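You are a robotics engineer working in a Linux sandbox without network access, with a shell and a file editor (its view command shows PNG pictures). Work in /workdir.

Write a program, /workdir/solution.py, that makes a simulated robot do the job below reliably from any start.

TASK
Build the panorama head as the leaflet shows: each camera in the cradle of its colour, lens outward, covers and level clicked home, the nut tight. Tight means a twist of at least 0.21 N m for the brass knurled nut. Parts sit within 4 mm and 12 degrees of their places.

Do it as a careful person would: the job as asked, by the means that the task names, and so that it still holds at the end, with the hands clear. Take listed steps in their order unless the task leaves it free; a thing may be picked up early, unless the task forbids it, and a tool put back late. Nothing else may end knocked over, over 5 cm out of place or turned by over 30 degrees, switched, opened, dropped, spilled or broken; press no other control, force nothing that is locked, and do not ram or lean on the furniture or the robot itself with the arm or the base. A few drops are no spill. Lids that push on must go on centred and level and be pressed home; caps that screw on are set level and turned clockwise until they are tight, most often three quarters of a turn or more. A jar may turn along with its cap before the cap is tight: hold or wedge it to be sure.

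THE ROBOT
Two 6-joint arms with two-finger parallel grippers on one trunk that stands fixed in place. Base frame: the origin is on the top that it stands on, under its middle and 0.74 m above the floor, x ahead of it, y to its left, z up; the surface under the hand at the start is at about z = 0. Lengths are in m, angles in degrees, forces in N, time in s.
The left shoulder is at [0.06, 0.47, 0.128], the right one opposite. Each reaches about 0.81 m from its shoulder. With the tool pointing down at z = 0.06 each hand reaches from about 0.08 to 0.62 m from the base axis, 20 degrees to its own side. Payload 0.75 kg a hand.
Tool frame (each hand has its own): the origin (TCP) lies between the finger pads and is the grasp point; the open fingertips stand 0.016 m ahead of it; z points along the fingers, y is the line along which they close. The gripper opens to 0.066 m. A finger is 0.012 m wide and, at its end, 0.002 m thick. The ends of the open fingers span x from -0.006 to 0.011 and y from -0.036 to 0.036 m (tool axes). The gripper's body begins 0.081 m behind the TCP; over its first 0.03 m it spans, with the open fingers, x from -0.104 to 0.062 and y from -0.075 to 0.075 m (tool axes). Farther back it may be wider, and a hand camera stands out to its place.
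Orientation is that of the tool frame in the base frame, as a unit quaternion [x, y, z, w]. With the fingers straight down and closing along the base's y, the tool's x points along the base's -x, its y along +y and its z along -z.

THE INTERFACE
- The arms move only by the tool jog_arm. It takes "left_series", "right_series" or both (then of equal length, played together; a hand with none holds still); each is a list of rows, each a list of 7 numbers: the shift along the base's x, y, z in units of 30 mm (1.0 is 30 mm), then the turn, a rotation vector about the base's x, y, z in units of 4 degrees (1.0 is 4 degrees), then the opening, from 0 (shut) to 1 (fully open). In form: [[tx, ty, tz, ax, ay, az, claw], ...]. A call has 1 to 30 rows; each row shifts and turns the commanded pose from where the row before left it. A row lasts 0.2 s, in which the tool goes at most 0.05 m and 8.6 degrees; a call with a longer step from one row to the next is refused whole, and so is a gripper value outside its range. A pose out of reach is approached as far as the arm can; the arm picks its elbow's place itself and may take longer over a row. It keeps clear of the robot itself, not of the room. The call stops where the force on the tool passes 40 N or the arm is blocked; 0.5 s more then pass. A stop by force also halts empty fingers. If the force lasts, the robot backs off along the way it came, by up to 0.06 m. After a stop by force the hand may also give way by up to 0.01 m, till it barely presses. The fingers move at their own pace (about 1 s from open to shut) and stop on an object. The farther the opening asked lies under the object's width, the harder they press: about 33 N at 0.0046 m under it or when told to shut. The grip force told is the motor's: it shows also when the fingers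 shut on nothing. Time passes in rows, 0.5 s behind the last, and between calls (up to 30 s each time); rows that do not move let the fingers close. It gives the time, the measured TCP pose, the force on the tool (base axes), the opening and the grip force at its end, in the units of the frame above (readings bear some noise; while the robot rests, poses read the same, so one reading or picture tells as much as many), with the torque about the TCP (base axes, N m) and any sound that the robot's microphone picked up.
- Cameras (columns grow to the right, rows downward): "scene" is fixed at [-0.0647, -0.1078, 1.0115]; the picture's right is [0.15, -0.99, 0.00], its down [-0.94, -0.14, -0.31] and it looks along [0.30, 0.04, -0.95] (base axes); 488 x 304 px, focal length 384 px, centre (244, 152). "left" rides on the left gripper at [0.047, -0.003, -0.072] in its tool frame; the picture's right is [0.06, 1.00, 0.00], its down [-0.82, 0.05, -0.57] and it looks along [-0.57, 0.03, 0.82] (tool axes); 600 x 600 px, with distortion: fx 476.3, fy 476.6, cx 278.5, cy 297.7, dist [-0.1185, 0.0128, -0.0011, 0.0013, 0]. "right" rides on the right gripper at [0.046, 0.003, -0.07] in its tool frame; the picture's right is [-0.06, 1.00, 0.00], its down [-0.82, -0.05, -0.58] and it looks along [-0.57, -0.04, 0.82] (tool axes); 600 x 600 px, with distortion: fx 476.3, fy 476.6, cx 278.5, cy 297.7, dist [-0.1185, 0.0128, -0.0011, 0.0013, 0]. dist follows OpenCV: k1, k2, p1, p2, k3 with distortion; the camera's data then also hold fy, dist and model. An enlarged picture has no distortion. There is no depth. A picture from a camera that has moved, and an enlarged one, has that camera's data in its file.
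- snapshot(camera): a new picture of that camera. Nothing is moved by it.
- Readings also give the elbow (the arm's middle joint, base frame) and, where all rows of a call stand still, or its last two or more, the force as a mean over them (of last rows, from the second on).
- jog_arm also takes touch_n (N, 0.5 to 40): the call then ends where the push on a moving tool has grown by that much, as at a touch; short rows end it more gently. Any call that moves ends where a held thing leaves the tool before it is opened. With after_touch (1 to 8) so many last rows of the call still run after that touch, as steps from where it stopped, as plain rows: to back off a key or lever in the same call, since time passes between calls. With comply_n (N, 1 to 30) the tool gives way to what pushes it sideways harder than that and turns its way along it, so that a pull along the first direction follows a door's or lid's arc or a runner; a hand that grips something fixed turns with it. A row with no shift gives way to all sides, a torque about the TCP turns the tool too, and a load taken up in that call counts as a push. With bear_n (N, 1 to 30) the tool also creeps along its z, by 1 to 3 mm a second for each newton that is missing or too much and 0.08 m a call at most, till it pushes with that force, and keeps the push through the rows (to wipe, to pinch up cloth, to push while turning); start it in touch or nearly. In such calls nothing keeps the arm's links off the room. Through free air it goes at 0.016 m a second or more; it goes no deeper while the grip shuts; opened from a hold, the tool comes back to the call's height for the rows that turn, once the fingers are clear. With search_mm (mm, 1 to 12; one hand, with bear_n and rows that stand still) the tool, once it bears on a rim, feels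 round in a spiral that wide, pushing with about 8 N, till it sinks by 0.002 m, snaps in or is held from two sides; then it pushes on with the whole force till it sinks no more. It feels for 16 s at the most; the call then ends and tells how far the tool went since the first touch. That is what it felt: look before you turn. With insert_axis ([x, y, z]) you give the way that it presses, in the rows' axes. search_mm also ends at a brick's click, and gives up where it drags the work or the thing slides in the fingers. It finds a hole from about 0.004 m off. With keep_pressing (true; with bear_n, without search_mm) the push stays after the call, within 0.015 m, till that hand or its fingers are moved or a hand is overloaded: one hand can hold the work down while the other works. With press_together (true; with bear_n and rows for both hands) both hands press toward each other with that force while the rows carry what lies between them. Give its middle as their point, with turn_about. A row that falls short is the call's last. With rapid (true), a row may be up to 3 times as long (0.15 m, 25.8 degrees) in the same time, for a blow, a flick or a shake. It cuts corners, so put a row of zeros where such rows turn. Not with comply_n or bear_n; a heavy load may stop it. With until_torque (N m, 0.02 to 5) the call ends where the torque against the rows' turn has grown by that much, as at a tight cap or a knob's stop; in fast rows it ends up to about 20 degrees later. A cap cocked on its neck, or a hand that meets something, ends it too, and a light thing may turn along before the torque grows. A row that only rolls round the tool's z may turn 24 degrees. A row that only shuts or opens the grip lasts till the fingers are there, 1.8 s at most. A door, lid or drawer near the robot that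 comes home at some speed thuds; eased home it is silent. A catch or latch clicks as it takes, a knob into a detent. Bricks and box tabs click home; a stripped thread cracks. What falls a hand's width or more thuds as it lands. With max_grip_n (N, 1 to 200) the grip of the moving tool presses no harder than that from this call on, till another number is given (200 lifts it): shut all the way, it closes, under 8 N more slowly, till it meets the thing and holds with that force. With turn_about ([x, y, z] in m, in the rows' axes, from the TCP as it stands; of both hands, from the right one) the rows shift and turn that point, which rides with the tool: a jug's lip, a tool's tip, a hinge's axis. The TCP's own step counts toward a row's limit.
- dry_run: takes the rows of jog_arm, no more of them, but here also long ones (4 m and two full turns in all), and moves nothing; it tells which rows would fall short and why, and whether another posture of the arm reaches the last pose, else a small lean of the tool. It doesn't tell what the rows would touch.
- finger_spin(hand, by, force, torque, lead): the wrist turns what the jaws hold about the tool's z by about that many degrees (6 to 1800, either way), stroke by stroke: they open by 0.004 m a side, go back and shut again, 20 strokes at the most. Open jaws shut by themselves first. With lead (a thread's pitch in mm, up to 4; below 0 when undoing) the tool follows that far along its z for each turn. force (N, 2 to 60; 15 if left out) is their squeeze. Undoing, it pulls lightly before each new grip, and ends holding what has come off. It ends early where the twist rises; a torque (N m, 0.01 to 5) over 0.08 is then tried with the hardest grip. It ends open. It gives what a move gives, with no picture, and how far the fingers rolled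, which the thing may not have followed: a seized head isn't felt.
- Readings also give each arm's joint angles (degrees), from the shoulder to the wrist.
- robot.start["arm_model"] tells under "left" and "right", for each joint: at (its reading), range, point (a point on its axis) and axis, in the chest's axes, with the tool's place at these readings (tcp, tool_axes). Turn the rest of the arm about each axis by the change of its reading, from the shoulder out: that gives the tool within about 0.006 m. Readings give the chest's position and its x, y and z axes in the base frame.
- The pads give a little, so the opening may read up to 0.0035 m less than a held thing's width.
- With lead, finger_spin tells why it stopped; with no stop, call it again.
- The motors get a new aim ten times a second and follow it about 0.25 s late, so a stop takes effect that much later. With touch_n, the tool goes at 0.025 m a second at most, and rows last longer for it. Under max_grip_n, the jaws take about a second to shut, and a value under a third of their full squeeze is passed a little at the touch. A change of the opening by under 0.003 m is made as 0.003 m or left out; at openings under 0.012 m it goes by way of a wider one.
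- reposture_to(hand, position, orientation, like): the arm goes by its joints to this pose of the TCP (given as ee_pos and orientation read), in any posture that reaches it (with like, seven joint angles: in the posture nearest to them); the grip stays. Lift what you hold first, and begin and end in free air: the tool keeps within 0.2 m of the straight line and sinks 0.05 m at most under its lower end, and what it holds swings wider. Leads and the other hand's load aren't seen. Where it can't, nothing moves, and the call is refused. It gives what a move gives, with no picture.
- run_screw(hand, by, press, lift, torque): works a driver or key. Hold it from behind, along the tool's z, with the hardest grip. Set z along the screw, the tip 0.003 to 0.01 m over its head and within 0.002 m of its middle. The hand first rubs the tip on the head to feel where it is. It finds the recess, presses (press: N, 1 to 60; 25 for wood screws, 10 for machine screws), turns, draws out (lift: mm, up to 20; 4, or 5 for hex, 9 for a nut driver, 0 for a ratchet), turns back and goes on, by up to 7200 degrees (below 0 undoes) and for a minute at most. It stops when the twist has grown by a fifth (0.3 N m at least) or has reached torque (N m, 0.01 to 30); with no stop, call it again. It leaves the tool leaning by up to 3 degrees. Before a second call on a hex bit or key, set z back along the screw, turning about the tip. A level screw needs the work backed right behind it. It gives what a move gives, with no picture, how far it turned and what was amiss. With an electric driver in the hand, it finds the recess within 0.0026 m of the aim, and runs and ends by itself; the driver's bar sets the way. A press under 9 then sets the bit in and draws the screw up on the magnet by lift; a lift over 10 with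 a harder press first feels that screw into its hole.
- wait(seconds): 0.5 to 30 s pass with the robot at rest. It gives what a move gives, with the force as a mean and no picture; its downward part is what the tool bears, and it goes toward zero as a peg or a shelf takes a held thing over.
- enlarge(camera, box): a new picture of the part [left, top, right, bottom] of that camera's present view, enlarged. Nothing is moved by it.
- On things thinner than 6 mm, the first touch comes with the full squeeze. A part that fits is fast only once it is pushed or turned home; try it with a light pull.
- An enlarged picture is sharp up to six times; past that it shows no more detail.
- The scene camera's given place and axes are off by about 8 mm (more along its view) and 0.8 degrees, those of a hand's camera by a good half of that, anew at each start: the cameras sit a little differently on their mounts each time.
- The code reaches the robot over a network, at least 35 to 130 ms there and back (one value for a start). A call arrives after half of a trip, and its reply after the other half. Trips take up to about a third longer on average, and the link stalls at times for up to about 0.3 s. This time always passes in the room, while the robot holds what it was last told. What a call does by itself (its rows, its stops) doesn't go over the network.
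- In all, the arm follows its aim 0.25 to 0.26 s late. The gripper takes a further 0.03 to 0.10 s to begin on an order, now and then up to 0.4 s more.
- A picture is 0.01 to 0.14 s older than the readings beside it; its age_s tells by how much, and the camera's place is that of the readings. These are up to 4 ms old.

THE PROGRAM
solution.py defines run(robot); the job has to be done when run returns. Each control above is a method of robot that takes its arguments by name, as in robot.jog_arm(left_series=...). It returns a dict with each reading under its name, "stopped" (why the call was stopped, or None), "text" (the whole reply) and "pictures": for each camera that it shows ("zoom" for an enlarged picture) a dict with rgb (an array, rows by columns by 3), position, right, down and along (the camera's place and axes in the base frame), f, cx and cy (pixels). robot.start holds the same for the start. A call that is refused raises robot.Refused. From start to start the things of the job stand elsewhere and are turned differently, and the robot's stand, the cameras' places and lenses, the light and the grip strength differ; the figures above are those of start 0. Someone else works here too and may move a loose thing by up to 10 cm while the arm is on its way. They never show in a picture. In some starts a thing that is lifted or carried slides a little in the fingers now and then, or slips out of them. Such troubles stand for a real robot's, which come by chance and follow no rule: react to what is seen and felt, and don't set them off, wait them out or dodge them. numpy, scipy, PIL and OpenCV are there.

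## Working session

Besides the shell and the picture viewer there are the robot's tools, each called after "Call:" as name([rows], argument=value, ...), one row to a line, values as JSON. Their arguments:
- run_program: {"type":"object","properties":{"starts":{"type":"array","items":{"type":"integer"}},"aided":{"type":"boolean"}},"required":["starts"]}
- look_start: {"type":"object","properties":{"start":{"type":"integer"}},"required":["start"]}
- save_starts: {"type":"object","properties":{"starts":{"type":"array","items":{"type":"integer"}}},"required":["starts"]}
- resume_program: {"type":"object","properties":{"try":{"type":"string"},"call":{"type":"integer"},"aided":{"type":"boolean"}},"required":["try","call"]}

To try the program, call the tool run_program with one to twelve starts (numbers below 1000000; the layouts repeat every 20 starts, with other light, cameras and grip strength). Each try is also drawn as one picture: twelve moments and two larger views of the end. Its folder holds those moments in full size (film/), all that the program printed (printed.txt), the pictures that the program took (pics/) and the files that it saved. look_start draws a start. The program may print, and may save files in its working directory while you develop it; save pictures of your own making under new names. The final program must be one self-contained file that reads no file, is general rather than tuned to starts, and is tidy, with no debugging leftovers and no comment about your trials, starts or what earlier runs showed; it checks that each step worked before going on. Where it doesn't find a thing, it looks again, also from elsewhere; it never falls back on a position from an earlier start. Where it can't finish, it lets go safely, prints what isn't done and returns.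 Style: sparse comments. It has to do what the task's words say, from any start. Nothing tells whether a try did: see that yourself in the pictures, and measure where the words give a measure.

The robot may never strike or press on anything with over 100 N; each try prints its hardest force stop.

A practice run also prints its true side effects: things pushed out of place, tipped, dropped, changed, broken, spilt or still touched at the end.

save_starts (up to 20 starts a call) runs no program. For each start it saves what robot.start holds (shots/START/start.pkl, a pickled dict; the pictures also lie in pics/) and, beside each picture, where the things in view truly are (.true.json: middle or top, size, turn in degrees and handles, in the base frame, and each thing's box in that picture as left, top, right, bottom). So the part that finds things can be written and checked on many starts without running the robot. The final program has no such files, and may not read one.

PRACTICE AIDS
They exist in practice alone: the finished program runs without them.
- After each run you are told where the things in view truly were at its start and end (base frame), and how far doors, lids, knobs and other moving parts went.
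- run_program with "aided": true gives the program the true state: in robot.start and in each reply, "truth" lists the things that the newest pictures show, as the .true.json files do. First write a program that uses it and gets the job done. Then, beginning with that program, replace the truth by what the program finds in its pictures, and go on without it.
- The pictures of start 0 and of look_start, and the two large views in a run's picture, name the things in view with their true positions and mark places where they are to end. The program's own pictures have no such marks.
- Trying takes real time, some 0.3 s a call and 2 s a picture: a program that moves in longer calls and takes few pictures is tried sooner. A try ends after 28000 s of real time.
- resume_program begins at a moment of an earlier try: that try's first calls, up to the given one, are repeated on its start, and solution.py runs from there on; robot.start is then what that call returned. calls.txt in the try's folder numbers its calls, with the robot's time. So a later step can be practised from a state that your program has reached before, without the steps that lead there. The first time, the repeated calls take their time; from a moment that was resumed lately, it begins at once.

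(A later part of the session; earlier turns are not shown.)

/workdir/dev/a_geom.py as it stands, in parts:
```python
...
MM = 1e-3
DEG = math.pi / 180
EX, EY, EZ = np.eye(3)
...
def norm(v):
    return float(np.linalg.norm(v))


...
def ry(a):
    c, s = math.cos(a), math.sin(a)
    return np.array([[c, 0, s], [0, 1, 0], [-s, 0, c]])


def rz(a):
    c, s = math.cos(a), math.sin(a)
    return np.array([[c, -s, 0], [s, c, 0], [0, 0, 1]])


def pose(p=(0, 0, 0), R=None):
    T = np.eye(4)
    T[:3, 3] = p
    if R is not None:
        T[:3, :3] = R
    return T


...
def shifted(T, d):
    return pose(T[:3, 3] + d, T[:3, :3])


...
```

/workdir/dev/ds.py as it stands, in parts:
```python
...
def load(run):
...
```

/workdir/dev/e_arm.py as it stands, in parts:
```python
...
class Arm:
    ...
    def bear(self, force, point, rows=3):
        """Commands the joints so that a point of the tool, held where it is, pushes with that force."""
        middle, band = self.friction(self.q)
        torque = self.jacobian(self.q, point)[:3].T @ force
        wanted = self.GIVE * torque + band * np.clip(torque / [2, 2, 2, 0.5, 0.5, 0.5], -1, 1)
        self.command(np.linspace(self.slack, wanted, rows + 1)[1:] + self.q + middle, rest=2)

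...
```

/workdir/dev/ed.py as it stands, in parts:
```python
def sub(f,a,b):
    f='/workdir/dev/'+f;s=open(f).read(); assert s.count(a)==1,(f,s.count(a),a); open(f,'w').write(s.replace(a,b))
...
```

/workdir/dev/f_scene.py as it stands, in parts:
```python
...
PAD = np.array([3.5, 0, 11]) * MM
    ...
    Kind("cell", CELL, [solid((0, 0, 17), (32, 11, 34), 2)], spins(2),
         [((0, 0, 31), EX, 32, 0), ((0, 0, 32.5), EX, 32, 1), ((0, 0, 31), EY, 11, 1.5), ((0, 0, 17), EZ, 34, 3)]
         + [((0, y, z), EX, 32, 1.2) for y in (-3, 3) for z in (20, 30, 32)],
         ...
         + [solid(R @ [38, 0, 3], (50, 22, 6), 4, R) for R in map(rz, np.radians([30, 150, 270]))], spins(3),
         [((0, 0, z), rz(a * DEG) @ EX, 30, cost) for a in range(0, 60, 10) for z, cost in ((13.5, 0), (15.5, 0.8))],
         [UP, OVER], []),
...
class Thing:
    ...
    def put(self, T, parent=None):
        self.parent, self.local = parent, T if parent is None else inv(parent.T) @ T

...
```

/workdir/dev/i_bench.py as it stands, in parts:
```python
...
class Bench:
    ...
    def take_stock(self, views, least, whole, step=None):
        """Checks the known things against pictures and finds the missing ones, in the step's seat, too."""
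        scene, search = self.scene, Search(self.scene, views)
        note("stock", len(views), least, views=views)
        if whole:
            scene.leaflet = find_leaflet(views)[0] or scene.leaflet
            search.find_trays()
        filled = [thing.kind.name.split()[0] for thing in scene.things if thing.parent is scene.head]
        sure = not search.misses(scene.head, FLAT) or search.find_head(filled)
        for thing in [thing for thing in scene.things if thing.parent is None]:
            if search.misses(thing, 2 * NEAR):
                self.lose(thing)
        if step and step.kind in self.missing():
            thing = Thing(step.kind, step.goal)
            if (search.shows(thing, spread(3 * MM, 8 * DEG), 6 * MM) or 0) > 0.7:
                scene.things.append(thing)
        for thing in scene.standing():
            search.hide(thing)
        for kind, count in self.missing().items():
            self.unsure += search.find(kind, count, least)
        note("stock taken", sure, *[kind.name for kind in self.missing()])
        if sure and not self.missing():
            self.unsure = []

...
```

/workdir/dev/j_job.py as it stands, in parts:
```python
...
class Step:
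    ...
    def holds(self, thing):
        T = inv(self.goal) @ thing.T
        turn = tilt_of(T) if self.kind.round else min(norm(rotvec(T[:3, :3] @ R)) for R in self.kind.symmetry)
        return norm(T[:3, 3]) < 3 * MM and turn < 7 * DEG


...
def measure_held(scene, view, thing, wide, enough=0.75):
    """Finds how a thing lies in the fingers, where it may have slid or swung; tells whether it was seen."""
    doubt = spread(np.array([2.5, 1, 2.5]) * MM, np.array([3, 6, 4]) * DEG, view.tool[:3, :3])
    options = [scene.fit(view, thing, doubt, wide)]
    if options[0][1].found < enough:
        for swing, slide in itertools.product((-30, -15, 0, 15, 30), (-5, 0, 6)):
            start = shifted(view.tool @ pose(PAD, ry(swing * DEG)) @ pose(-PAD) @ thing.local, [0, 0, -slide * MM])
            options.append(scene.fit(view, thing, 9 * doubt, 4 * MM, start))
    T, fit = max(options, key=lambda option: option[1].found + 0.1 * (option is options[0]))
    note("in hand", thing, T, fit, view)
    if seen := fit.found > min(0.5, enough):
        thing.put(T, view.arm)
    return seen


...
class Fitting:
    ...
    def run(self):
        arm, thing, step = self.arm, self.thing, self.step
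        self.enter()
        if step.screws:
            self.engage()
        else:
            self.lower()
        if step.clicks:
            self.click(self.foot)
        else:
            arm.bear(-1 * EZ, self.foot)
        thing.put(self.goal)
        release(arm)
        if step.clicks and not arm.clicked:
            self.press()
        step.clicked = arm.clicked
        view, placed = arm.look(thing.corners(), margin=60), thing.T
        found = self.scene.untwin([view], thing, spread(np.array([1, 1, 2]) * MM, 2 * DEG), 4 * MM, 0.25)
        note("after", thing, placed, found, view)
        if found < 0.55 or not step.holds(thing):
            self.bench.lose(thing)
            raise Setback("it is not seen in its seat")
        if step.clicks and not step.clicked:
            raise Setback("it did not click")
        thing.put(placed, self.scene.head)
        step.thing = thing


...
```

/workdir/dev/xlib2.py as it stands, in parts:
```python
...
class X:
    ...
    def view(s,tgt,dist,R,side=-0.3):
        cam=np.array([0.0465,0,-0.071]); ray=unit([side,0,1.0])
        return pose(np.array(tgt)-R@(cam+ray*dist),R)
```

```bash
cd /workdir/dev; cat g_find.py
```

```text
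# --------------------------------------------------------------- searching

def plan_grid(x_range, y_range, z, step):
    x, y = np.meshgrid(np.arange(*x_range, step), np.arange(*y_range, step), indexing="ij")
    return np.dstack([x, y, np.full_like(x, z)])


TABLE = plan_grid((-0.03, 0.58), (-0.48, 0.49), 0.01, 0.03).reshape(-1, 3)


def coverage(camera, fingers):
    """How well a hand's camera shows each point of the table, past the fingers."""
    X = apply(inv(camera), TABLE)
    distance = np.linalg.norm(X, axis=1)
    rays = X / np.maximum(X[:, 2:], 1e-3)
    framed = np.abs(rays[:, :2]).max(1) < 0.6
    framed[framed] = fingers.cast(rays[framed])[2] < 0
    return framed * np.clip((0.6 - distance) / 0.15, 0, 1) * np.clip((camera[2, 3] / distance - 0.5) / 0.2, 0, 1)


def resample(view, points):
    """The picture's colours at points of the room, and which of these it shows."""
    X = apply(inv(view.at), points)
    uv = view.project(X)
    return view.sample(uv), view.inside(uv, 1) & (X[..., 2] > 0.01)


def find_head(views, filled=()):
    """The likeliest pose of the head in pictures, by the three coloured cradles, and its score."""
    step = 2.5 * MM
    grid = plan_grid((0.05, 0.62), (-0.3, 0.3), 0.02, step)
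    samples = [(*resample(view, grid), view.light) for view in views]
    count = np.maximum(sum(shown for _, shown, _ in samples), 1)
    maps = {colour: sum(likeness(rgb, colour, light) * shown for rgb, shown, light in samples) / count for colour in COLOURS}
    maps = {colour: cv2.dilate(plan.astype(np.float32), np.ones((3, 3))) for colour, plan in maps.items()}
    best = (-1.0, None)
    for yaw in np.arange(0, 360, 6) * DEG:
        scores = []
        for colour, at in CRADLES.items():
            rim, hole = np.zeros((2, 71, 71), np.float32)
            for image, ring, width in ((rim, oblong(63, 31, 2, 0), 1), (hole, oblong(44, 8, 2, 0), -1)):
                corners = apply(pose(R=rz(yaw)) @ at, ring * MM)[:, 1::-1] / step + 35
                cv2.drawContours(image, [np.round(corners).astype(np.int32)], 0, 1.0, width)
            scores.append(cv2.filter2D(maps[colour], -1, rim / rim.sum() - 0.5 * (colour not in filled) * hole / hole.sum()))
        total = np.mean(scores, 0) * 0.6 + np.min(scores, 0) * 0.4
        i, j = np.unravel_index(total.argmax(), total.shape)
        if total[i, j] > best[0]:
            best = (float(total[i, j]), pose([*grid[i, j, :2], 0], rz(yaw)))
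    return best[1], best[0]


def find_leaflet(views):
    """The leaflet's board: the slope on which the pictures' fine detail agrees."""
    step = 4 * MM
    feet, sides, ups = np.arange(0.42, 0.64, step / 2), np.arange(-0.44, 0.44, step), np.arange(0.01, 0.15, step)
    x, y, s = np.meshgrid(feet, sides, ups, indexing="ij")
    points = np.stack([x + s * math.cos(SLOPE), y, s * math.sin(SLOPE)], -1).reshape(len(feet), -1, 3)
    total, squares, count = np.zeros((3, *points.shape[:2]), np.float32)
    for view in views:
        grey = np.log(view.rgb.mean(2) + 20)
        detail = np.tanh((cv2.GaussianBlur(grey, (0, 0), 2) - cv2.GaussianBlur(grey, (0, 0), 6)) / 0.05)
        X = apply(inv(view.at), points)
        uv = view.project(X).astype(np.float32)
        free = cv2.remap(view.free, uv[..., 0] / 2, uv[..., 1] / 2, cv2.INTER_NEAREST) * (X[..., 2] > 0.05)
        value = cv2.remap(detail, uv[..., 0], uv[..., 1], cv2.INTER_LINEAR) * free
        total, squares, count = total + value, squares + value ** 2, count + free
    agreed = ((total ** 2 - squares) / (count * (count - 1) + 2)).reshape(x.shape).mean(2)
    window = np.ones(int(0.42 / step))
    best = (0.0, None)
    for yaw, k in itertools.product(np.arange(-12, 12.1, 0.5) * DEG, range(len(feet))):
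        rows = np.clip(np.round(k - sides * math.tan(yaw) * 2 / step).astype(int), 0, len(feet) - 1)
        sums = np.convolve(agreed[rows, np.arange(len(sides))], window, "same") / len(window)
        if sums.max() > best[0]:
            middle = np.mean(sides[sums > 0.985 * sums.max()])
            best = (sums.max(), easel([feet[k] - middle * math.tan(yaw), middle], yaw, 0.48))
    return best[1], best[0]


MARKS = {"cell": ["yellow"], "cover": ["black"], "clamp": ["orange"], "nut": ["brass"], "level": ["lime", "white"],
         "tube": ["bore", "edge"], **{colour + " camera": [colour] for colour in COLOURS}}
FLAT = spread(np.array([4, 4, 0.5]) * MM, np.array([0.1, 0.1, 3]) * DEG)
NEAR = spread(np.array([2, 2, 0.5]) * MM, np.array([1, 1, 3]) * DEG)
LAYERS = PAINTS[:PAINT["finger"]] + ("edge", "tray")


def evidence(view):
    """At half size, how far each pixel speaks for or against each paint and an edge, from -1 to 1."""
    rgb = cv2.resize(view.rgb, None, fx=0.5, fy=0.5, interpolation=cv2.INTER_AREA)
    like = {paint: likeness(rgb, paint, view.light) for paint in LAYERS[:PAINT["bore"]]}
    peak, grey = rgb.max(2) / view.light, rgb.mean(2)
    like["brass"] = like["knurl"] = np.maximum(like["brass"], like["knurl"])
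    like["yellow"] *= np.clip((peak - 0.28) / 0.15, 0, 1)
    like["black"] = np.maximum(like["black"], np.clip((0.42 - peak) / 0.15, 0, 1) * (1 - like["green"] - like["blue"]))
    around = cv2.medianBlur(np.clip(grey, 0, 255).astype(np.uint8), 41) + 5.0
    like["white"] *= 0.45 + 0.55 * np.clip((grey / around - 1.02) / 0.1, 0, 1)
    like["steel"] = 0.25 + 0.25 * like["steel"]
    like["bore"] = np.clip((0.62 - grey / view.light) / 0.25, 0, 1)
    logs = np.log(cv2.GaussianBlur(rgb, (0, 0), 0.7) + 20)
    slope = np.hypot(cv2.Sobel(logs, -1, 1, 0), cv2.Sobel(logs, -1, 0, 1)).max(2) / 8
    like["edge"] = 0.25 + 0.75 * np.clip((slope - 0.015) / 0.05, 0, 1)
    green = cv2.GaussianBlur(logs[..., 1] - (logs[..., 0] + logs[..., 2]) / 2, (0, 0), 1.2)
    like["tray"] = np.clip((green - 0.02) / 0.04, 0, 1)
    return np.array([np.round(200 * like[layer] - 100) for layer in LAYERS], np.int8)


def directions(count):
    k = np.arange(count) + 0.5
    z, turn = 1 - 2 * k / count, k * math.pi * (3 - math.sqrt(5))
    return np.c_[np.sqrt(1 - z * z) * np.cos(turn), np.sqrt(1 - z * z) * np.sin(turn), z]


WAYS = directions(240)


@functools.cache
def aspects(mesh):
    """For each way of looking at a mesh: points on it about its centre, their layers and the area of each."""
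    distance, size = 0.35, 48
    view = View(dict(rgb=np.zeros((4 * size, 4 * size, 3)), f=1.85 * size * distance / mesh.radius, cx=2 * size, cy=2 * size,
                     right=EX, down=EY, along=EZ, position=np.zeros(3)))
    rays = view.rays(np.mgrid[:size, :size].reshape(2, -1).T * 4.0)
    points, layers, areas = [], [], []
    for way in WAYS:
        R = rot(unit(np.cross(way, -EZ)) * math.acos(-way[2]))
        T = pose(distance * EZ - R @ mesh.centre, R)
        backdrop = Backdrop([(mesh, T)])
        depth, paint, body = backdrop.cast(rays)
        hits = np.flatnonzero(body == 0)
        some = hits[(np.arange(64) * 0.618034 % 1 * len(hits)).astype(int)]
        rim = contour(view, mesh, T, backdrop, 64).points
        points.append(np.vstack([apply(inv(T), rays[some] * depth[some, None]), rim[np.arange(32) * len(rim) // 32]]) - mesh.centre)
        layers.append(np.r_[paint[some], [LAYERS.index("edge")] * 32])
        area = len(hits) * (4 * distance / view.f) ** 2
        areas.append(np.r_[[area / 64] * 64, [math.sqrt(area) * 10 * MM / 32] * 32])
    return np.array(points, np.float32), np.array(layers), np.array(areas, np.float32) / MM ** 2


def full_score(mesh):
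    _, layers, areas = aspects(mesh)
    return (areas * np.select([layers == PAINT["white"], layers == PAINT["steel"]], [0.4, 0], 1)).sum(1).mean()


def rotations(vectors):
    angle = np.linalg.norm(vectors, axis=1)[:, None, None] + 1e-9
    K = np.cross(vectors[:, None], -UP) / angle
    return UP + np.sin(angle) * K + (1 - np.cos(angle)) * K @ K


class Search:
    """Finds things in a set of calibrated pictures."""

    def __init__(self, scene, views):
        self.scene, self.views = scene, views
        self.random = np.random.default_rng(len(views))
        fixtures = [apply(at, np.vstack([oblong(2 * half[0], 2 * half[1], radius, z) for z in np.linspace(-half[2], half[2], 25)]))
                    for at, half, radius in scene.fixtures]
        for view in views:
            fingers = [apply(view.tool @ pose([0, side * view.opening / 2, 0]), mesh.verts) for side, mesh in FINGERS.items()]
            view.free = (self.cover(view, fingers + fixtures, 4) == 0).astype(np.float32)
            view.evidence = evidence(view) * (view.free > 0)

    @staticmethod
    def cover(view, hulls, margin):
        """A mask, at half size, of the hulls of sets of points."""
        mask, eye = np.zeros(view.size[::-1] // 2, np.uint8), inv(view.at)
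        for points in hulls:
            X = apply(eye, points)
            X = X[X[:, 2] > 0.005]
            if len(X) > 2:
                cv2.fillConvexPoly(mask, cv2.convexHull(np.clip(view.project(X) / 2, -9999, 9999).astype(np.int32)), 1)
        return cv2.dilate(mask, np.ones((2 * margin + 1, 2 * margin + 1)))

    def hide(self, thing):
        """A known thing may hide any other, and its own colours and edges speak for no other."""
        mesh, T = thing.kind.mesh, thing.T
        corners = apply(T, mesh.verts)[mesh.tris]
        floor = np.isin(mesh.labels, [PAINT["steel"], PAINT["tray"]]) & (corners[:, 0, 2] < 0.02) & (mesh.normals[:, 2] > 0.99)
        for view in self.views:
            shown = (mesh.normals @ apply(inv(T), view.at[:3, 3]) > mesh.levels) & ~floor
            for label in set(mesh.labels[shown]):
                mask = self.cover(view, corners[shown & (mesh.labels == label)], 1) > 0
                own = {PAINTS[label], "edge", "bore", "white"} | (WARM if PAINTS[label] in WARM else set())
                own |= {"black"} if PAINTS[label] not in ("white", "tray") else set()
                view.evidence[:, mask] = np.maximum(view.evidence[:, mask], 0) * [[layer not in own] for layer in LAYERS]

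    def votes(self, grid, layer):
        """How well the pictures agree that a layer shows at the points of a grid."""
        total, count = np.zeros((2, *grid.shape[:2]), np.float32)
        for view in self.views:
            X = apply(inv(view.at), grid)
            u, v = np.moveaxis((view.project(X) / 2 - 0.25).astype(np.float32), -1, 0)
            image = view.evidence[LAYERS.index(layer)].astype(np.float32) / 100
            weight = (X[..., 2] > 0.03) * np.minimum(0.35 / np.linalg.norm(X, axis=-1), 1) ** 2
            total += cv2.remap(image, u, v, cv2.INTER_LINEAR) * weight
            count += cv2.remap(view.free, u, v, cv2.INTER_LINEAR) * weight
        return total / (count + 0.7)

    def witnesses(self, middle, radius, count):
        """The pictures that show a place best."""
        def worth(view):
            X = apply(inv(view.at), middle + 0.7 * radius * WAYS[::12])
            uv = view.project(X)
            uv = uv[view.inside(uv, 1) & (X[:, 2] > 0.03)].astype(int) // 2
            return (view.free[uv[:, 1], uv[:, 0]].sum() / len(X)) ** 2 * min(0.3 / norm(X[0]), 1.2)
        ranked = sorted(((worth(view), k) for k, view in enumerate(self.views)), reverse=True)
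        return [self.views[k] for value, k in ranked[:count] if value > 0.12]

    def find_trays(self):
        step = 3 * MM
        grid = plan_grid((0, 0.7), (-0.5, 0.5), 6 * MM, step)
        votes, found = self.votes(grid, "tray"), []
        insets = np.array([-16, -6, -2, 2, 6, 16, 40])
        rings = np.array([outline(oblong(1, 1, 0, 0, 1)[::2], 0.07) * [213 - 2 * d, 273 - 2 * d, 0] for d in insets]) * MM

        def score(middles, turns):
            places = (rings.reshape(-1, 3) @ turns.transpose(0, 2, 1) + middles[:, None] - grid[0, 0]) / step
            values = cv2.remap(votes, *places[..., 1::-1].astype(np.float32).transpose(2, 0, 1), cv2.INTER_LINEAR)
            return (values.reshape(len(turns), len(insets), -1).mean(2) * np.sign(insets)).mean(1)

        broad = cv2.GaussianBlur(votes + 1, (0, 0), 0.06 / step, borderType=cv2.BORDER_CONSTANT)
        for _ in TRAY_KINDS:
            seed = grid[np.unravel_index(broad.argmax(), broad.shape)]
            middles = (seed + self.random.normal(0, 0.015, (360, 3))) * [1, 1, 0]
            middle, R, value = self.climb(score, middles, np.array(spins(360)), True)
            if value > 0.4:
                found.append(pose(middle, R))
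            broad[np.linalg.norm(grid - middle, axis=2) < 0.22] = 0
        frames = np.array([apply(at, oblong(42, 21, 2, 10) * MM) for at in HOLDERS])
        options = [(self.votes(apply(T @ pose(R=R), frames), "tray").mean(), k, T @ pose(R=R))
                   for k, T in enumerate(found) for R in spins(2)]
        _, first, holding = min(options, key=lambda option: option[0], default=(0, 0, None))
        self.scene.trays = [Thing(TRAY_KINDS[0], holding) if k == first else Thing(TRAY_KINDS[1], T) for k, T in enumerate(found)]

    def seeds(self, kind, count):
        """Points where the kind's colours show from all sides."""
        grids = np.array([plan_grid((-0.05, 0.66), (-0.56, 0.56), z * MM, 4 * MM) for z in (8, 16, 26, 40, 60)])
        allowed = Obstacles([self.scene.leaflet]).distances(grids.reshape(-1, 3))[0].reshape(grids.shape[:3]) > 2 * MM
        for layer in MARKS[kind.name]:
            votes = np.array([cv2.GaussianBlur(self.votes(grid, layer), (0, 0), 2.5 if layer == "edge" else 1.0)
                              for grid in grids]) + 1
            if layer == "bore":
                votes -= np.array([cv2.GaussianBlur(plane, (0, 0), 5) for plane in votes]) - 0.3
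            votes *= allowed
            for _ in range(count):
                index = np.unravel_index(votes.argmax(), votes.shape)
                if votes[index] > 1:
                    yield grids[index]
                votes[:, np.linalg.norm(grids[0, ..., :2] - grids[index][:2], axis=2) < 16 * MM] = 0

    def scores(self, mesh, middles, turns, views):
        """The area, in square mm, that speaks for each pose less what speaks against it."""
        points, layers, areas = aspects(mesh)
        total = 0.0
        for view in views:
            eye = inv(view.at)
            way = (((view.at[:3, 3] - middles)[:, None] @ turns)[:, 0] @ WAYS.T).argmax(1)
            X = points[way] @ (eye[:3, :3] @ turns).transpose(0, 2, 1).astype(np.float32) + apply(eye, middles)[:, None]
            uv = view.project(X)
            u, v = np.moveaxis((np.clip(uv, 0, view.size - 1) / 2 + 0.25).astype(int), -1, 0)
            total = total + (view.evidence[layers[way], v, u] * view.inside(uv) * areas[way]).sum(1)
        return total / (100 * len(views))

    def climb(self, score, middles, turns, level):
        """Improves many poses by random steps and keeps the best; level ones only slide and spin."""
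        scores = score(middles, turns)
        for size in np.geomspace(1, 0.15, 16):
            keep = np.argsort(-scores)[:max(24, int(0.7 * len(scores)))]
            middles, turns, scores = middles[keep], turns[keep], scores[keep]
            for _ in range(1 + 50 // len(keep)):
                steps = self.random.normal(0, size, (len(keep), 6)) * ([1, 1, 0, 0, 0, 1] if level else 1)
                steps *= self.random.random((len(keep), 2)).repeat(3, 1)
                moved, turned = middles + steps[:, :3] * 6 * MM, rotations(steps[:, 3:] * 14 * DEG) @ turns
                new = score(moved, turned)
                up = new > scores
                middles[up], turns[up], scores[up] = moved[up], turned[up], new[up]
        best = scores.argmax()
        return middles[best], turns[best], scores[best]

    def judge(self, kind, guess, views, doubt):
        """Fits a guess to the outlines; returns its merit, from 0 to about 1, and the thing."""
        middle, R, _ = guess
        thing = Thing(kind, pose(middle - R @ kind.mesh.centre, R))
        found = self.scene.fuse(views, thing, doubt, 3 * MM)
        share = self.scores(kind.mesh, thing.middle[None], thing.T[None, :3, :3], views)[0] / full_score(kind.mesh)
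        sunk = max(0.0, -apply(thing.T, kind.mesh.verts)[:, 2].min() - 2 * MM)
        return 0.65 * found + 0.35 * min(share, 1) - max(0.0, 0.55 - found) - sunk / (20 * MM), thing

    def identify(self, kind, seed):
        """The likeliest way in which a kind lies at a place, and its merit."""
        mesh, views = kind.mesh, self.witnesses(seed, kind.mesh.radius, 6)
        if len(views) < 2:
            return 0.0, None
        score = functools.partial(self.scores, mesh, views=views)
        guesses = []
        for rest in kind.rests:
            middles = np.tile(apply(kind.resting(seed, rest, self.scene.floor(seed[:2])), mesh.centre), (72, 1))
            middles[24:, :2] += self.random.normal(0, 0.3 * mesh.radius, (48, 2))
            guesses.append(self.climb(score, middles, np.array([R @ rest for R in spins(24)] * 3), True))
        top = max(guesses, key=lambda guess: guess[2])
        options = []
        for k, guess in enumerate(guesses):
            if guess is top or guess[2] > 0.7 * top[2]:
                merit, thing = self.judge(kind, guess, views, spread(np.array([3, 3, 0.4]) * MM, np.array([0.5, 0.5, 8]) * DEG))
                options.append((merit + 0.04, thing))
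        if max(merit for merit, _ in options) < 0.92:
            loose = [top]
            for _ in range(3):
                turns = rotations(WAYS[self.random.integers(len(WAYS), size=500)] * self.random.random((500, 1)) ** 0.4 * math.pi)
                middles = top[0] + (seed - top[0]) * self.random.random((500, 1)) + self.random.normal(0, 2 * MM, (500, 3))
                loose.append(self.climb(score, middles, turns, False))
            options += [self.judge(kind, guess, views, spread(4 * MM, 10 * DEG)) for guess in loose]
        merit, best = max(options, key=lambda option: option[0])
        if merit < 0.3:
            return merit, best
        self.scene.untwin(views, best, NEAR, 3 * MM, 0.0)
        lead = best.lead
        merit, best = self.judge(kind, (best.middle, best.T[:3, :3], merit), views, NEAR)
        best.lead = lead
        mistakes = sum(other is kind and norm(place - best.middle) < 15 * MM for other, place in self.scene.mirages)
        return merit - 0.1 * mistakes, best

    def taken(self, point):
        parts = [s for thing in self.scene.things for s in thing.solids()]
        return bool(parts) and Obstacles(parts).distances(point[None]).min() < 2 * MM

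    def find(self, kind, count, least):
        """Adds up to so many things of a kind to the scene; returns where doubtful ones may lie."""
        doubtful = []
        for seed in self.seeds(kind, 2 * count + 4):
            merit, thing = (0.0, None) if count == 0 or self.taken(seed) else self.identify(kind, seed)
            note("candidate", kind.name, merit, thing and thing.middle / MM, thing and tilt_of(thing.T) / DEG, quiet=thing is None)
            if merit > 0.66:
                count -= self.accept(thing)
            elif merit > 0.3:
                doubtful.append((merit, thing))
        for merit, thing in sorted(doubtful, key=lambda option: -option[0]):
            if count and merit > least:
                count -= self.accept(thing)
        return [thing.middle for _, thing in doubtful] if count else []

    def accept(self, thing):
        if self.taken(thing.middle):
            return False
        self.scene.things.append(thing)
        self.hide(thing)
        return True

    def shows(self, thing, doubt, wide=3 * MM):
        """The share of a thing's outline that the pictures show in its place; None if they don't show that place."""
        views, before = self.witnesses(thing.middle, min(thing.kind.mesh.radius, 0.06), 4), thing.local
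        if len(views) < 2:
            return None
        found = self.scene.fuse(views, thing, doubt, wide)
        note("shows", thing.kind.name, found, gap(before, thing.local))
        if found < 0.55:
            thing.local = before
        return found

    def misses(self, thing, doubt):
        found = self.shows(thing, doubt)
        return found is not None and found < 0.55

    def find_head(self, filled):
        head = self.scene.head
        before, head.local = head.local, find_head(self.views, filled)[0]
        self.scene.fuse(self.witnesses(head.middle, 0.06, 4), head, 4 * FLAT, 10 * MM)
        if (self.shows(head, FLAT) or 0) < 0.55:
            head.local = before
            return False
        return True
```

```bash
cd /workdir/dev; sed -n 130,322p e_arm.py
```

```text
        """Sends steps of the commanded pose. A stop that was not asked for is a setback."""
        for first in range(0, len(steps), 30):
            some = steps[first:first + 30]
            rows = [[*map(float, step[:3] / 0.03), *map(float, step[3:] / (4 * DEG)), self.claw] for step in some]
            self.take(self.robot.jog_arm(**{self.name + "_series": rows}, **options))
            self.clicked |= "snap" in self.text
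            for step in some:
                self.aim = nudged(self.aim, step)
            if self.stopped:
                self.aim, self.bias, self.adrift = self.read, np.zeros(6), True
                if "until_torque" in options and "torque" in self.stopped:
                    return
                raise Setback(f"the {self.name} arm was stopped: {self.stopped}")

    def command(self, aims, rest=0):
        aim, steps = self.aim, []
        for q in aims:
            step = gap(aim, forward(self.shoulder, q)[0])
            parts = int(max(norm(step[:3]) / 0.048, norm(step[3:]) / (8.4 * DEG))) + 1
            steps += [step / parts] * parts
            aim = nudged(aim, step)
        self.jog(steps + [STILL] * rest)

    def follow(self, path, fine=False, touching=False, rest=0):
        """Goes through joint angles, a row for each. Fine moves add to the lead that a joint has."""
        q, slack, aims = self.q, self.slack, []
        for goal in path:
            middle, band = self.friction(goal)
            way = np.sign(goal - q)
            wanted = way * (np.maximum(0.75 * band, way * slack) if fine else band)
            slack = slack + (wanted - slack) * np.minimum(np.abs(goal - q) / (0.02 * DEG), 1)
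            q = goal
            aims.append(q + middle + slack)
        self.command(aims, rest)
        if not touching:
            miss = self.slack - slack
            self.bias = self.bias + miss - np.clip(miss, -0.6 * DEG, 0.6 * DEG)

    def path_to(self, goal, pace=0.012):
        start = self.T
        step = gap(start, goal)
        rows = int(max(norm(step[:3]) / pace, norm(step[3:]) / (pace * 300 * DEG)) * 1.4) + 1
        path = np.array([self.model.joints(nudged(start, step * t)) for t in eased(rows)])
        if not (path[:, 2] > 20 * DEG).all() or np.abs(path[:, 4:] / [122, 173]).max() > DEG:
            raise Setback("a pose is out of reach")
        return path

    def line(self, goal, pace=0.012, **options):
        self.follow(self.path_to(goal, pace), **options)

    def at_height(self, q, point, z):
        """The joint angles with the shoulder alone turned so that a point of the tool is at that height."""
        q = q.copy()
        for _ in range(3):
            q[1] += (z - apply(self.model.tool(q), point)[2]) / min(self.jacobian(q, point)[2, 1], -0.1)
        return q

    def settle(self, goal, point, within=0.8 * MM, height=1.0 * MM, angle=1.2 * DEG, tries=7, ahead=False):
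        """Small moves of few joints bring a point of the tool to its goal; with ahead, the shoulder is left to do."""
        target = apply(goal, point)
        scale = 1 / np.array([within, within, height, angle, angle, angle])
        joints = [0, 2, 3, 4, 5] if ahead else range(6)
        for attempt in range(tries + 1):
            q = self.at_height(self.q, point, target[2]) if ahead else self.q
            T = self.model.tool(q)
            error = np.r_[target - apply(T, point), gap(T, goal)[3:]] * scale
            worst = max(norm(error[:2]), abs(error[2]), norm(error[3:]))
            if worst < 1 or attempt == tries:
                break
            J = self.jacobian(q, point) * scale[:, None]
            if ahead:
                J = J - np.outer(J[:, 1], J[2] / J[2, 1])
            best = (np.inf, None)
            for count in range(1, len(joints) + 1):
                for used in map(list, itertools.combinations(joints, count)):
                    part = J[:, used]
                    move = np.linalg.solve(part.T @ part + np.eye(count) / (3 * DEG) ** 2, part.T @ error)
                    left = norm(error - part @ move) ** 2 + norm(part * self.JERK[used]) ** 2
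                    if left < best[0]:
                        best = (left, np.eye(6)[:, used] @ move)
            self.follow([self.q + 0.8 * best[1]], fine=True, rest=1)
        return worst

    def bear(self, force, point, rows=3):
        """Commands the joints so that a point of the tool, held where it is, pushes with that force."""
        middle, band = self.friction(self.q)
        torque = self.jacobian(self.q, point)[:3].T @ force
        wanted = self.GIVE * torque + band * np.clip(torque / [2, 2, 2, 0.5, 0.5, 0.5], -1, 1)
        self.command(np.linspace(self.slack, wanted, rows + 1)[1:] + self.q + middle, rest=2)

    def roll(self, angle, pace=22 * DEG, **options):
        """Turns the hand about its own axis, clockwise as seen from behind."""
        rows = int(abs(angle) / pace) + 1
        self.jog([np.r_[0, 0, 0, self.aim[:3, 2] * angle / rows]] * rows + [STILL] * 2, **options)

    def wiggle(self):
        t = np.linspace(0, 4 * math.pi, 21)
        radius = 5 * MM * np.sin(t / 4)
        loop = np.c_[radius * np.cos(t), radius * np.sin(t), np.zeros((len(t), 3)), 4 * DEG * np.sin(1.5 * t)]
        self.jog(list(np.diff(loop, axis=0)))

    def grip(self, width, force=None):
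        self.claw = float(np.clip(width / OPENING, 0, 1))
        self.jog([STILL] * 2, **({} if force is None else {"max_grip_n": force}))

    def pixels(self, points):
        """Where points show in the camera's plain picture, lens distortion included."""
        X = apply(inv(self.T @ self.model.mount), points)
        xy = np.clip(X[:, :2] / np.maximum(X[:, 2:], 1e-3), -0.9, 0.9)
        r2 = (xy ** 2).sum(1, keepdims=True)
        k = self.lens.get("dist", (0, 0))
        return xy * (1 + k[0] * r2 + k[1] * r2 ** 2) * self.lens["f"] + [self.lens["cx"], self.lens["cy"]]

    def look(self, points=None, margin=25, least=150):
        """An undistorted picture, enlarged round the points; its pose is the calibrated one."""
        box = WHOLE
        if points is not None:
            uv = self.pixels(points)
            low, high = np.clip(uv.min(0) - margin, 0, 600), np.clip(uv.max(0) + margin, 0, 600)
            size = min(600, max(least, *(high - low)))
            corner = np.clip((low + high - size) / 2, 0, 600 - size)
            box = (*corner, *(corner + size))
        reply = self.robot.enlarge(camera=self.name, box=[int(round(v)) for v in box])
        view = View(reply["pictures"]["zoom"], self.gains)
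        q = inverse(self.shoulder, view.at @ inv(self.model.drawn_mount))
        if not np.isnan(q).any():
            self.q = q
        view.arm, view.q, view.tool, view.opening = self, self.q, self.T, self.opening
        view.at = view.tool @ self.model.mount
        return view


def viewpoint(target, distance, R, offset=0.3):
    """The tool pose, turned as R, from which the camera has the target clear of the fingers."""
    ray = unit([-offset, 0, 1])
    return pose(target - R @ (np.array([0.0465, 0, -0.071]) + ray * distance), R)


def turned_by(R):
    out = np.zeros((6, 6))
    out[:3, :3] = out[3:, 3:] = R[:3, :3]
    return out


def spread(shift, turn, axes=np.eye(3)):
    """A pose's covariance from standard deviations, one or three for each of shift and turn."""
    return turned_by(axes) @ np.diag(np.r_[np.ones(3) * shift, np.ones(3) * turn] ** 2) @ turned_by(axes).T


class Survey:
    """Fits the head's place and both arms' calibrations to sightings of the head."""

    def __init__(self, arms, head):
        self.arms, self.head, self.sightings = arms, head, []
        self.size = len(Calibration.SPREAD)
        self.prior = np.r_[[0.05, 0.05, 20 * DEG], Calibration.SPREAD, Calibration.SPREAD] ** -2
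        self.covariance = np.diag(1 / self.prior)
        for arm in arms:
            arm.model.values = np.zeros(self.size)

    def expect(self, arm, q):
        """The head's pose in the camera's frame, and its slopes by all unknowns."""
        camera = arm.model.tool(q) @ arm.model.mount
        J = np.zeros((6, len(self.prior)))
        J[[0, 1, 5], [0, 1, 2]] = 1
        first = 3 + self.arms.index(arm) * self.size
        J[:, first:first + self.size] = -arm.model.slopes(q, self.head[:3, 3])
        return inv(camera) @ self.head, turned_by(camera).T @ J

    def surprise(self, arm, q, fit):
        """How unlikely a sighting is, as a squared number of standard deviations."""
        T, J = self.expect(arm, q)
        miss, doubt = gap(T, fit.T), J @ self.covariance @ J.T + spread(0.6 * MM, 0.2 * DEG)
        return float(miss @ np.linalg.solve(np.eye(6) + fit.information @ doubt, fit.information) @ miss)

    def add(self, arm, q, fit):
        self.sightings.append((arm, q, fit))
        noise = spread(0.2 * MM, 0.06 * DEG)
        for _ in range(3):
            values = np.r_[0, 0, 0, self.arms[0].model.values, self.arms[1].model.values]
            H, pull = np.diag(self.prior), -self.prior * values
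            for owner, angles, seen in self.sightings:
                T, J = self.expect(owner, angles)
                soften = np.linalg.inv(np.eye(6) + seen.information @ noise)
                W, miss = soften @ seen.information, gap(T, seen.T)
                trust = 1.0 if len(self.sightings) < 4 or seen is fit else 1 / (1 + miss @ W @ miss / 40)
                H += trust * J.T @ W @ J
                pull += trust * J.T @ (W @ miss + soften @ seen.pull)
            self.covariance = np.linalg.inv(H)
            step = self.covariance @ pull
            self.head = nudged(self.head, np.r_[step[:2], 0, 0, 0, step[2]])
            for k, owner in enumerate(self.arms):
                owner.model.values = owner.model.values + step[3 + k * self.size:3 + (k + 1) * self.size]
```

```bash
cd /workdir/runs/028_start18; grep -n "clamp" notes.txt | grep -v "candidate\|twins\|shows" | cut -c1-170 | head -30; grep -n "~" notes.txt | tail -12 | cut -c1-200; sed -n 1,129p /workdir/dev/e_arm.py | tail -52
```

```text
340: 467 STEP the clamp 1 t=834 cpu=52
341: 467 PLAN the clamp right 1.10 False 7.42 30.0mm
343: 469 inspect #121 clamp found 0.78/0 [-0.7 -0.4 -0.5 -1.5  0.2 -0. ]
350: 479 STEP the clamp 2 t=855 cpu=53
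356: 490 PLAN the clamp right 1.15 False 7.97 30.0mm
358: 493 inspect #125 clamp found 0.89/0 [-0.6 -0.1 -0.4 -0.3 -0.5  0.2]
365: 499 STEP the clamp 3 t=897 cpu=55
379: 512 stock taken True clamp
390: 525 stock taken True clamp
401: 551 stock taken True clamp
403: 551 STEP the clamp 4 t=1005 cpu=78
413: 579 stock taken True clamp
415: 579 STEP the clamp 5 t=1070 cpu=84
426: 608 stock taken True clamp
428: 608 STEP the clamp 6 t=1131 cpu=89
438: 636 stock taken True clamp
440: 636 STEP the clamp 7 t=1193 cpu=95
451: 665 stock taken True clamp
453: 665 STEP the clamp 8 t=1254 cpu=101
463: 693 stock taken True clamp
465: 693 STEP the clamp 9 t=1317 cpu=106
476: 722 stock taken True clamp
478: 722 STEP the clamp 10 t=1378 cpu=112
488: 750 stock taken True clamp
490: 750 STEP the clamp 11 t=1441 cpu=119
501: 779 stock taken True clamp
503: 779 STEP the clamp 12 t=1503 cpu=125
513: 807 stock taken True clamp
515: 811 END the clamp the nut tightening the nut
112: 155   ~ heard: snap None
272: 376   ~ heard: snap None
303: 423   ~ heard: snap None
336: 463   ~ heard: snap None
348: 479   ~ stopped in row 8 (right hand): the held thing left the tool; the commanded pose is now the measured one
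363: 499   ~ stopped in row 26 (right hand): the held thing left the tool; the commanded pose is now the measured one
        self.shoulder = np.array(start["arm_model"][name]["point"][1]) + start["chest position"]
        self.take(start)
        self.lens = start["pictures"][name]
        self.model = Calibration(self.shoulder, inv(self.read) @ View(self.lens).at)
        self.gains = white_balance(self.lens["rgb"])
        self.aim, self.bias, self.claw = self.read, np.zeros(6), 1.0
        self.clicked, self.way_out, self.adrift = False, None, True

    def take(self, reply):
        self.stopped = reply.get("stopped")
        self.read = pose(reply[self.name + "_ee_pos"], from_quat(reply[self.name + "_orientation"]))
        self.q = inverse(self.shoulder, self.read)
        if np.isnan(self.q).any():
            self.q = np.radians(np.delete(reply[self.name + "_joint angles"], 2))
            self.q[[0, 3, 5]] *= -self.side
        self.opening = reply[self.name + "_opening"]
        self.force = np.array(reply.get(self.name + "_mean force", reply[self.name + "_ft_force"]))
        self.moment = np.array(reply[self.name + "_moment"])
        self.text = reply.get("text", "")
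        self.twist = -self.moment @ self.read[:3, 2]

    @property
    def T(self):
        return self.model.tool(self.q)

    def solve(self, T):
        q = self.model.joints(T)
        return q if ((q > JOINT_LOW - 3 * DEG) & (q < JOINT_HIGH + 3 * DEG)).all() else None

    def jacobian(self, q, point):
        T, points, axes = forward(self.shoulder, q + self.model.bend(q))
        return np.hstack([np.cross(axes, apply(T, point) - points), axes]).T

    def friction(self, q):
        """The middle and the half width of the band in which a joint's command leads it at rest."""
        load = np.r_[0, self.model.weights(q), 0]
        return (self.bias - self.GIVE * load,
                np.array([0.19, 0.55 + 0.065 * abs(load[1]), 0.5, 0.2, 0.24, 0.22]) * DEG)

    @property
    def slack(self):
        return np.nan_to_num(wrap(inverse(self.shoulder, self.aim) - self.q) - self.friction(self.q)[0])

    def reposture(self, q):
        """Goes there by the joints, which also makes the commanded pose known."""
        T = forward(self.shoulder, q + self.friction(q)[0] - self.bias)[0]
        like = np.insert(np.degrees(q) * [-self.side, 1, 1, -self.side, 1, -self.side], 2, 0)
        self.take(self.robot.reposture_to(hand=self.name, position=T[:3, 3].tolist(), orientation=to_quat(T),
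                                          like=like.tolist()))
        self.aim, self.bias, self.adrift = self.read if self.stopped else T, np.zeros(6), bool(self.stopped)

    def jog(self, steps, **options):
```

```bash
cd /workdir/runs/028_start18; sed -n 340,364p notes.txt | cut -c1-150; cat /workdir/dev/see2.py; ls; cd /workdir/dev; python - <<'E'
import pickle, numpy as np
d=pickle.load(open('../runs/028_start18/log.pkl','rb'))
for k in list(range(475,480))+list(range(495,499)):
    n,a,r=d['calls'][k]
    print(k+1,n,len(a.get('right_series',[])),r.get('time'),np.round(r.get('right_ee_pos',[0]),3),r.get('right_opening'),r.get('right_grasp_force'),a.get('max_grip_n'))
E
```

```text
 467 STEP the clamp 1 t=834 cpu=52
 467 PLAN the clamp right 1.10 False 7.42 30.0mm
 469 twins clamp lead 0.12 4.65/0.78
 469 inspect #121 clamp found 0.78/0 [-0.7 -0.4 -0.5 -1.5  0.2 -0. ]
 470 approach [ 0.1  1.6  4.9  0.3 -0.4  0.5] [-5.1 -3.6  0.2]
 473 approach [-0.2  0.7  4.1  0.2  0.2  0.4] [0.3 0.2 2.3]
 476 settled 0.65 [-0.5 -0.2 -0.6  0.5 -0.3 -0.1] [-3.4 -2.9  0.6]
 477 grip 28.3mm 30.0mm
 479   ~ stopped in row 8 (right hand): the held thing left the tool; the commanded pose is now the measured one
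 479 TROUBLE Setback('the right arm was stopped: stopped in row 8 (right hand): the held thing left the tool; the commanded pose is now the measured o
 479 STEP the clamp 2 t=855 cpu=53
 490 stock 3 0.60 #122..124
 490 shows nut 0.77 [-0.1  0.3  0.9  1.  -0.4  0.2]
 490 twins clamp lead 0.00 4.21/0.96
 490 candidate clamp 0.98 [ 453.4 -224.4   12.6] 0.76
 490 stock taken True
 490 PLAN the clamp right 1.15 False 7.97 30.0mm
 493 twins clamp lead 0.12 4.15/0.89
 493 inspect #125 clamp found 0.89/0 [-0.6 -0.1 -0.4 -0.3 -0.5  0.2]
 494 approach [-0.4  0.4  0.1 -0.3  0.   0.1] [ 0.5 -0.3  2.3]
 495 approach [-0.2  0.4  1.3 -0.1  0.1  0.2] [1.7 0.6 2.3]
 496 settled 0.99 [-0.9 -0.4 -0.8 -0.2  0.2  0.2] [1.2 0.6 2.5]
 497 grip 28.3mm 30.0mm
 499   ~ stopped in row 26 (right hand): the held thing left the tool; the commanded pose is now the measured one
 499 TROUBLE Setback('the right arm was stopped: stopped in row 26 (right hand): the held thing left the tool; the commanded pose is now the measured 
from off import *
ims=[]
for a in sys.argv[1:]:
    r,i=a.split(':');l=pickle.load(open(rundir(r)+'/log.pkl','rb'))['log'][int(i)];v=view_of(l)
    if 'T' in l:
        sc,v,th=scene_of(l);im=draw(v,[(ALL[l['kind']].mesh,inv(v.at)@l['T'])],sc.bodies(v,[th]),count=160)
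    else: im=draw(v,[])
    cv2.putText(im,'%s %s %s %.2f'%(i,l.get('what'),l.get('kind'),l.get('found',0)),(5,20),0,0.6,(255,0,255),2);ims.append(im)
show(ims,min(3,len(ims)) if len(ims)!=4 else 4,430 if len(ims)!=4 else 340)
calls.txt
film
film.png
log.pkl
notes.txt
pics
points.pkl
printed.txt
solution.py
476 jog_arm 2 849.6 [ 0.447 -0.233  0.03 ] 0.0437 0.0 None
477 jog_arm 2 851.6 [ 0.449 -0.232  0.03 ] 0.0283 17.1 18.0
478 jog_arm 4 853.0 [ 0.449 -0.231  0.048] 0.0283 17.3 None
479 jog_arm 28 855.8 [ 0.454 -0.227  0.146] 0.0 6.5 None
480 jog_arm 0 857.6 [ 0.454 -0.227  0.147] 0.0 7.2 None
496 jog_arm 2 887.5 [ 0.452 -0.221  0.028] 0.0439 0.1 None
497 jog_arm 2 889.1 [ 0.452 -0.222  0.028] 0.0283 16.9 18.0
498 jog_arm 4 890.4 [ 0.452 -0.222  0.042] 0.0283 17.4 None
499 jog_arm 26 897.0 [0.343 0.01  0.161] 0.0 0.0 None
```

```bash
cd /workdir/dev; cat ed.py; cp -r /workdir/dev/[a-k]_*.py /tmp/ 2>/dev/null; python - <<'E'
from ed import *
sub('f_scene.py','''[((0, 0, z), rz(a * DEG) @ EX, 30, cost) for a in range(0, 60, 10) for z, cost in ((13.5, 0), (15.5, 0.8))],''',
'''[((0, 0, z), rz(a * DEG) @ EX, 30, cost + abs(a) / 4) for a in (0, -8, 8) for z, cost in ((13.5, 0), (15.5, 0.8))],''')
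sub('f_scene.py','''[((0, 0, 31), EX, 32, 0), ((0, 0, 32.5), EX, 32, 1), ((0, 0, 31), EY, 11, 1.5), ((0, 0, 17), EZ, 34, 3)]''',
'''[((0, 0, 32), EX, 32, 0), ((0, 0, 33), EX, 32, 1), ((0, 0, 31.5), EY, 11, 1.5), ((0, 0, 17), EZ, 34, 3)]''')
sub('j_job.py','''    options = [scene.fit(view, thing, doubt, wide)]
    if options[0][1].found < enough:
        for swing, slide in itertools.product((-30, -15, 0, 15, 30), (-5, 0, 6)):
            start = shifted(view.tool @ pose(PAD, ry(swing * DEG)) @ pose(-PAD) @ thing.local, [0, 0, -slide * MM])
            options.append(scene.fit(view, thing, 9 * doubt, 4 * MM, start))
    T, fit = max(options, key=lambda option: option[1].found + 0.1 * (option is options[0]))
''','''    T, fit = scene.fit(view, thing, doubt, wide)
    if fit.found < enough:
        starts = [shifted(view.tool @ pose(PAD, ry(swing * DEG)) @ pose(-PAD) @ thing.local, [0, 0, -slide * MM])
                  for swing, slide in itertools.product((-30, -15, 0, 15, 30), (-5, 0, 6))]
        other = max((scene.fit(view, thing, 9 * doubt, 4 * MM, start) for start in starts), key=lambda option: option[1].found)
        if other[1].found > max(0.62, fit.found + 0.17):
            T, fit = other
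''')
sub('j_job.py','''            arm.bear(-1 * EZ, self.foot)
        thing.put(self.goal)''','''            arm.bear(1 * EZ, self.foot)
        thing.put(self.goal)''')
E
grep -n "after" ../runs/02[78]_*/notes.txt | awk '{print $5,$6,$7,$8}' | sed 's/ camera/_camera/' | awk '{print $1, $3}' | sort | awk '{a[$1]=a[$1]" "substr($2,1,4)} END{for(k in a)print k,a[k]}'
```

```text
def sub(f,a,b):
    f='/workdir/dev/'+f;s=open(f).read(); assert s.count(a)==1,(f,s.count(a),a); open(f,'w').write(s.replace(a,b))
def cut(f,a,b,new):
    "replace from the start of a up to the start of b (None: end)"
    f='/workdir/dev/'+f;s=open(f).read(); assert s.count(a)==1,(f,s.count(a),a); i=s.index(a); j=len(s) if b is None else s.index(b,i); open(f,'w').write(s[:i]+new+s[j:])
left  was
blue_camera  0.79 0.87 0.88 0.88 0.88 0.89 0.90 0.90 0.91 0.92
nut  0.82 0.90 0.91 0.91 0.92 0.94 0.94 0.95
cell  0.69 0.80 0.85 0.85 0.86 0.86 0.88 0.88 0.88 0.89 0.90 0.90 0.90 0.90 0.91 0.91 0.91 0.92 0.92 0.93 0.93 0.93 0.93 0.94 0.94 0.95 0.95 0.95 0.96
level  0.84 0.85 0.86 0.89 0.91 0.92 0.94 0.96 0.96 0.96
green_camera  0.72 0.75 0.76 0.80 0.81 0.86 0.86 0.87 0.87 0.89
in  1
tube  0.79 0.83 0.83 0.86 0.87 0.88 0.88 0.90 0.90 0.91
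red_camera  0.79 0.80 0.80 0.81 0.83 0.84 0.84 0.86 0.87 0.87
clamp  0.55 0.55 0.67 0.72 0.72 0.72 0.72 0.75
cover  0.72 0.81 0.82 0.83 0.84 0.88 0.88 0.90 0.90 0.92 0.92 0.93 0.93 0.94 0.94 0.94 0.94 0.95 0.95 0.96 0.96 0.96 0.96 0.97 0.97 0.97 0.98 0.98
```

```bash
cd /workdir/dev; python - <<'E'
from ed import *
sub('j_job.py','if found < 0.55 or not step.holds(thing):','if found < 0.45 or not step.holds(thing):')
sub('i_bench.py','6 * MM) or 0) > 0.7:','6 * MM) or 0) > 0.55:')
E
cat > slides.py <<'E'
import sys,glob,re,numpy as np
for d in sorted(sum([glob.glob('/workdir/runs/%s*'%p) for p in sys.argv[1:]],[])):
    out=[];first=False
    for l in open(d+'/notes.txt'):
        if ' grip ' in l: first=True
        if 'in hand' in l and first:
            first=False
            v=np.array([float(x) for x in re.findall(r'-?\d+\.\d*',l[l.index('['):])])
            out.append('%s:%.0f/%.0f'%(l.split()[4][:3],np.linalg.norm(v[:3]),np.linalg.norm(v[3:])))
    print(d[14:],*out)
E
python slides.py 027 028
```

```text
027_start0 tub:0/0 lev:0/0 blu:1/0 gre:1/0 red:0/1 cel:2/1 cel:1/0 cel:1/1 cel:1/0 cel:1/0 cov:0/4 cov:0/1 cov:0/1 cla:2/7 nut:1/0
027_start14 tub:3/1 lev:2/1 lev:1/0 blu:1/0 gre:0/0 gre:1/1 red:0/0 cel:0/0 cel:0/0 cel:1/0 cel:0/1 cov:1/3 cov:1/1 cov:2/0 cla:2/9 nut:1/0
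027_start2 tub:1/1 lev:1/0 blu:0/0 gre:1/0 red:0/0 cel:0/1 cel:1/1 cel:1/0 cov:0/3 cov:1/1 cov:0/1 cla:1/0 nut:1/1
027_start8 tub:1/1 lev:1/1 lev:1/0 blu:1/1 gre:4/1 red:0/1 cel:1/1 cel:1/0 cel:1/1 cov:0/3 cov:1/1 cov:1/1 cla:1/0 nut:1/0
028_start1 tub:2/1 lev:1/0 blu:1/0 gre:1/1 red:1/0 cel:1/1 cel:1/1 cel:1/1 cov:1/6 cov:2/0 cov:1/1 cla:1/1 nut:1/1
028_start13 tub:1/0 lev:0/1 blu:0/0 gre:2/0 red:1/0 cel:1/2 cel:0/1 cel:0/0 cel:1/1 cov:1/3 cov:0/0 cov:0/0 cla:0/0 nut:0/1
028_start18 tub:1/0 lev:1/0 blu:5/3 blu:10/3 gre:1/0 red:1/0 cel:1/0 cel:1/1 cel:1/1 cov:1/1 cov:0/1 cov:1/0
028_start19 tub:5/1 lev:1/0 blu:1/0 gre:0/0 red:1/0 cel:1/0 cel:1/0 cel:0/0 cov:1/4 cov:1/2 cov:1/0 cov:1/1 cla:1/0 nut:1/0 nut:1/1
028_start3 tub:3/1 lev:0/0 blu:0/0 gre:1/0 red:0/1 cel:1/0 cel:0/0 cel:1/1 cov:1/2 cov:1/1 cov:1/0 cla:1/0 nut:0/0 nut:1/1
028_start9 tub:0/0 lev:1/0 blu:1/0 gre:0/0 gre:0/0 red:1/0 cel:1/0 cel:0/0 cel:0/0 cov:0/1 cov:1/1
```

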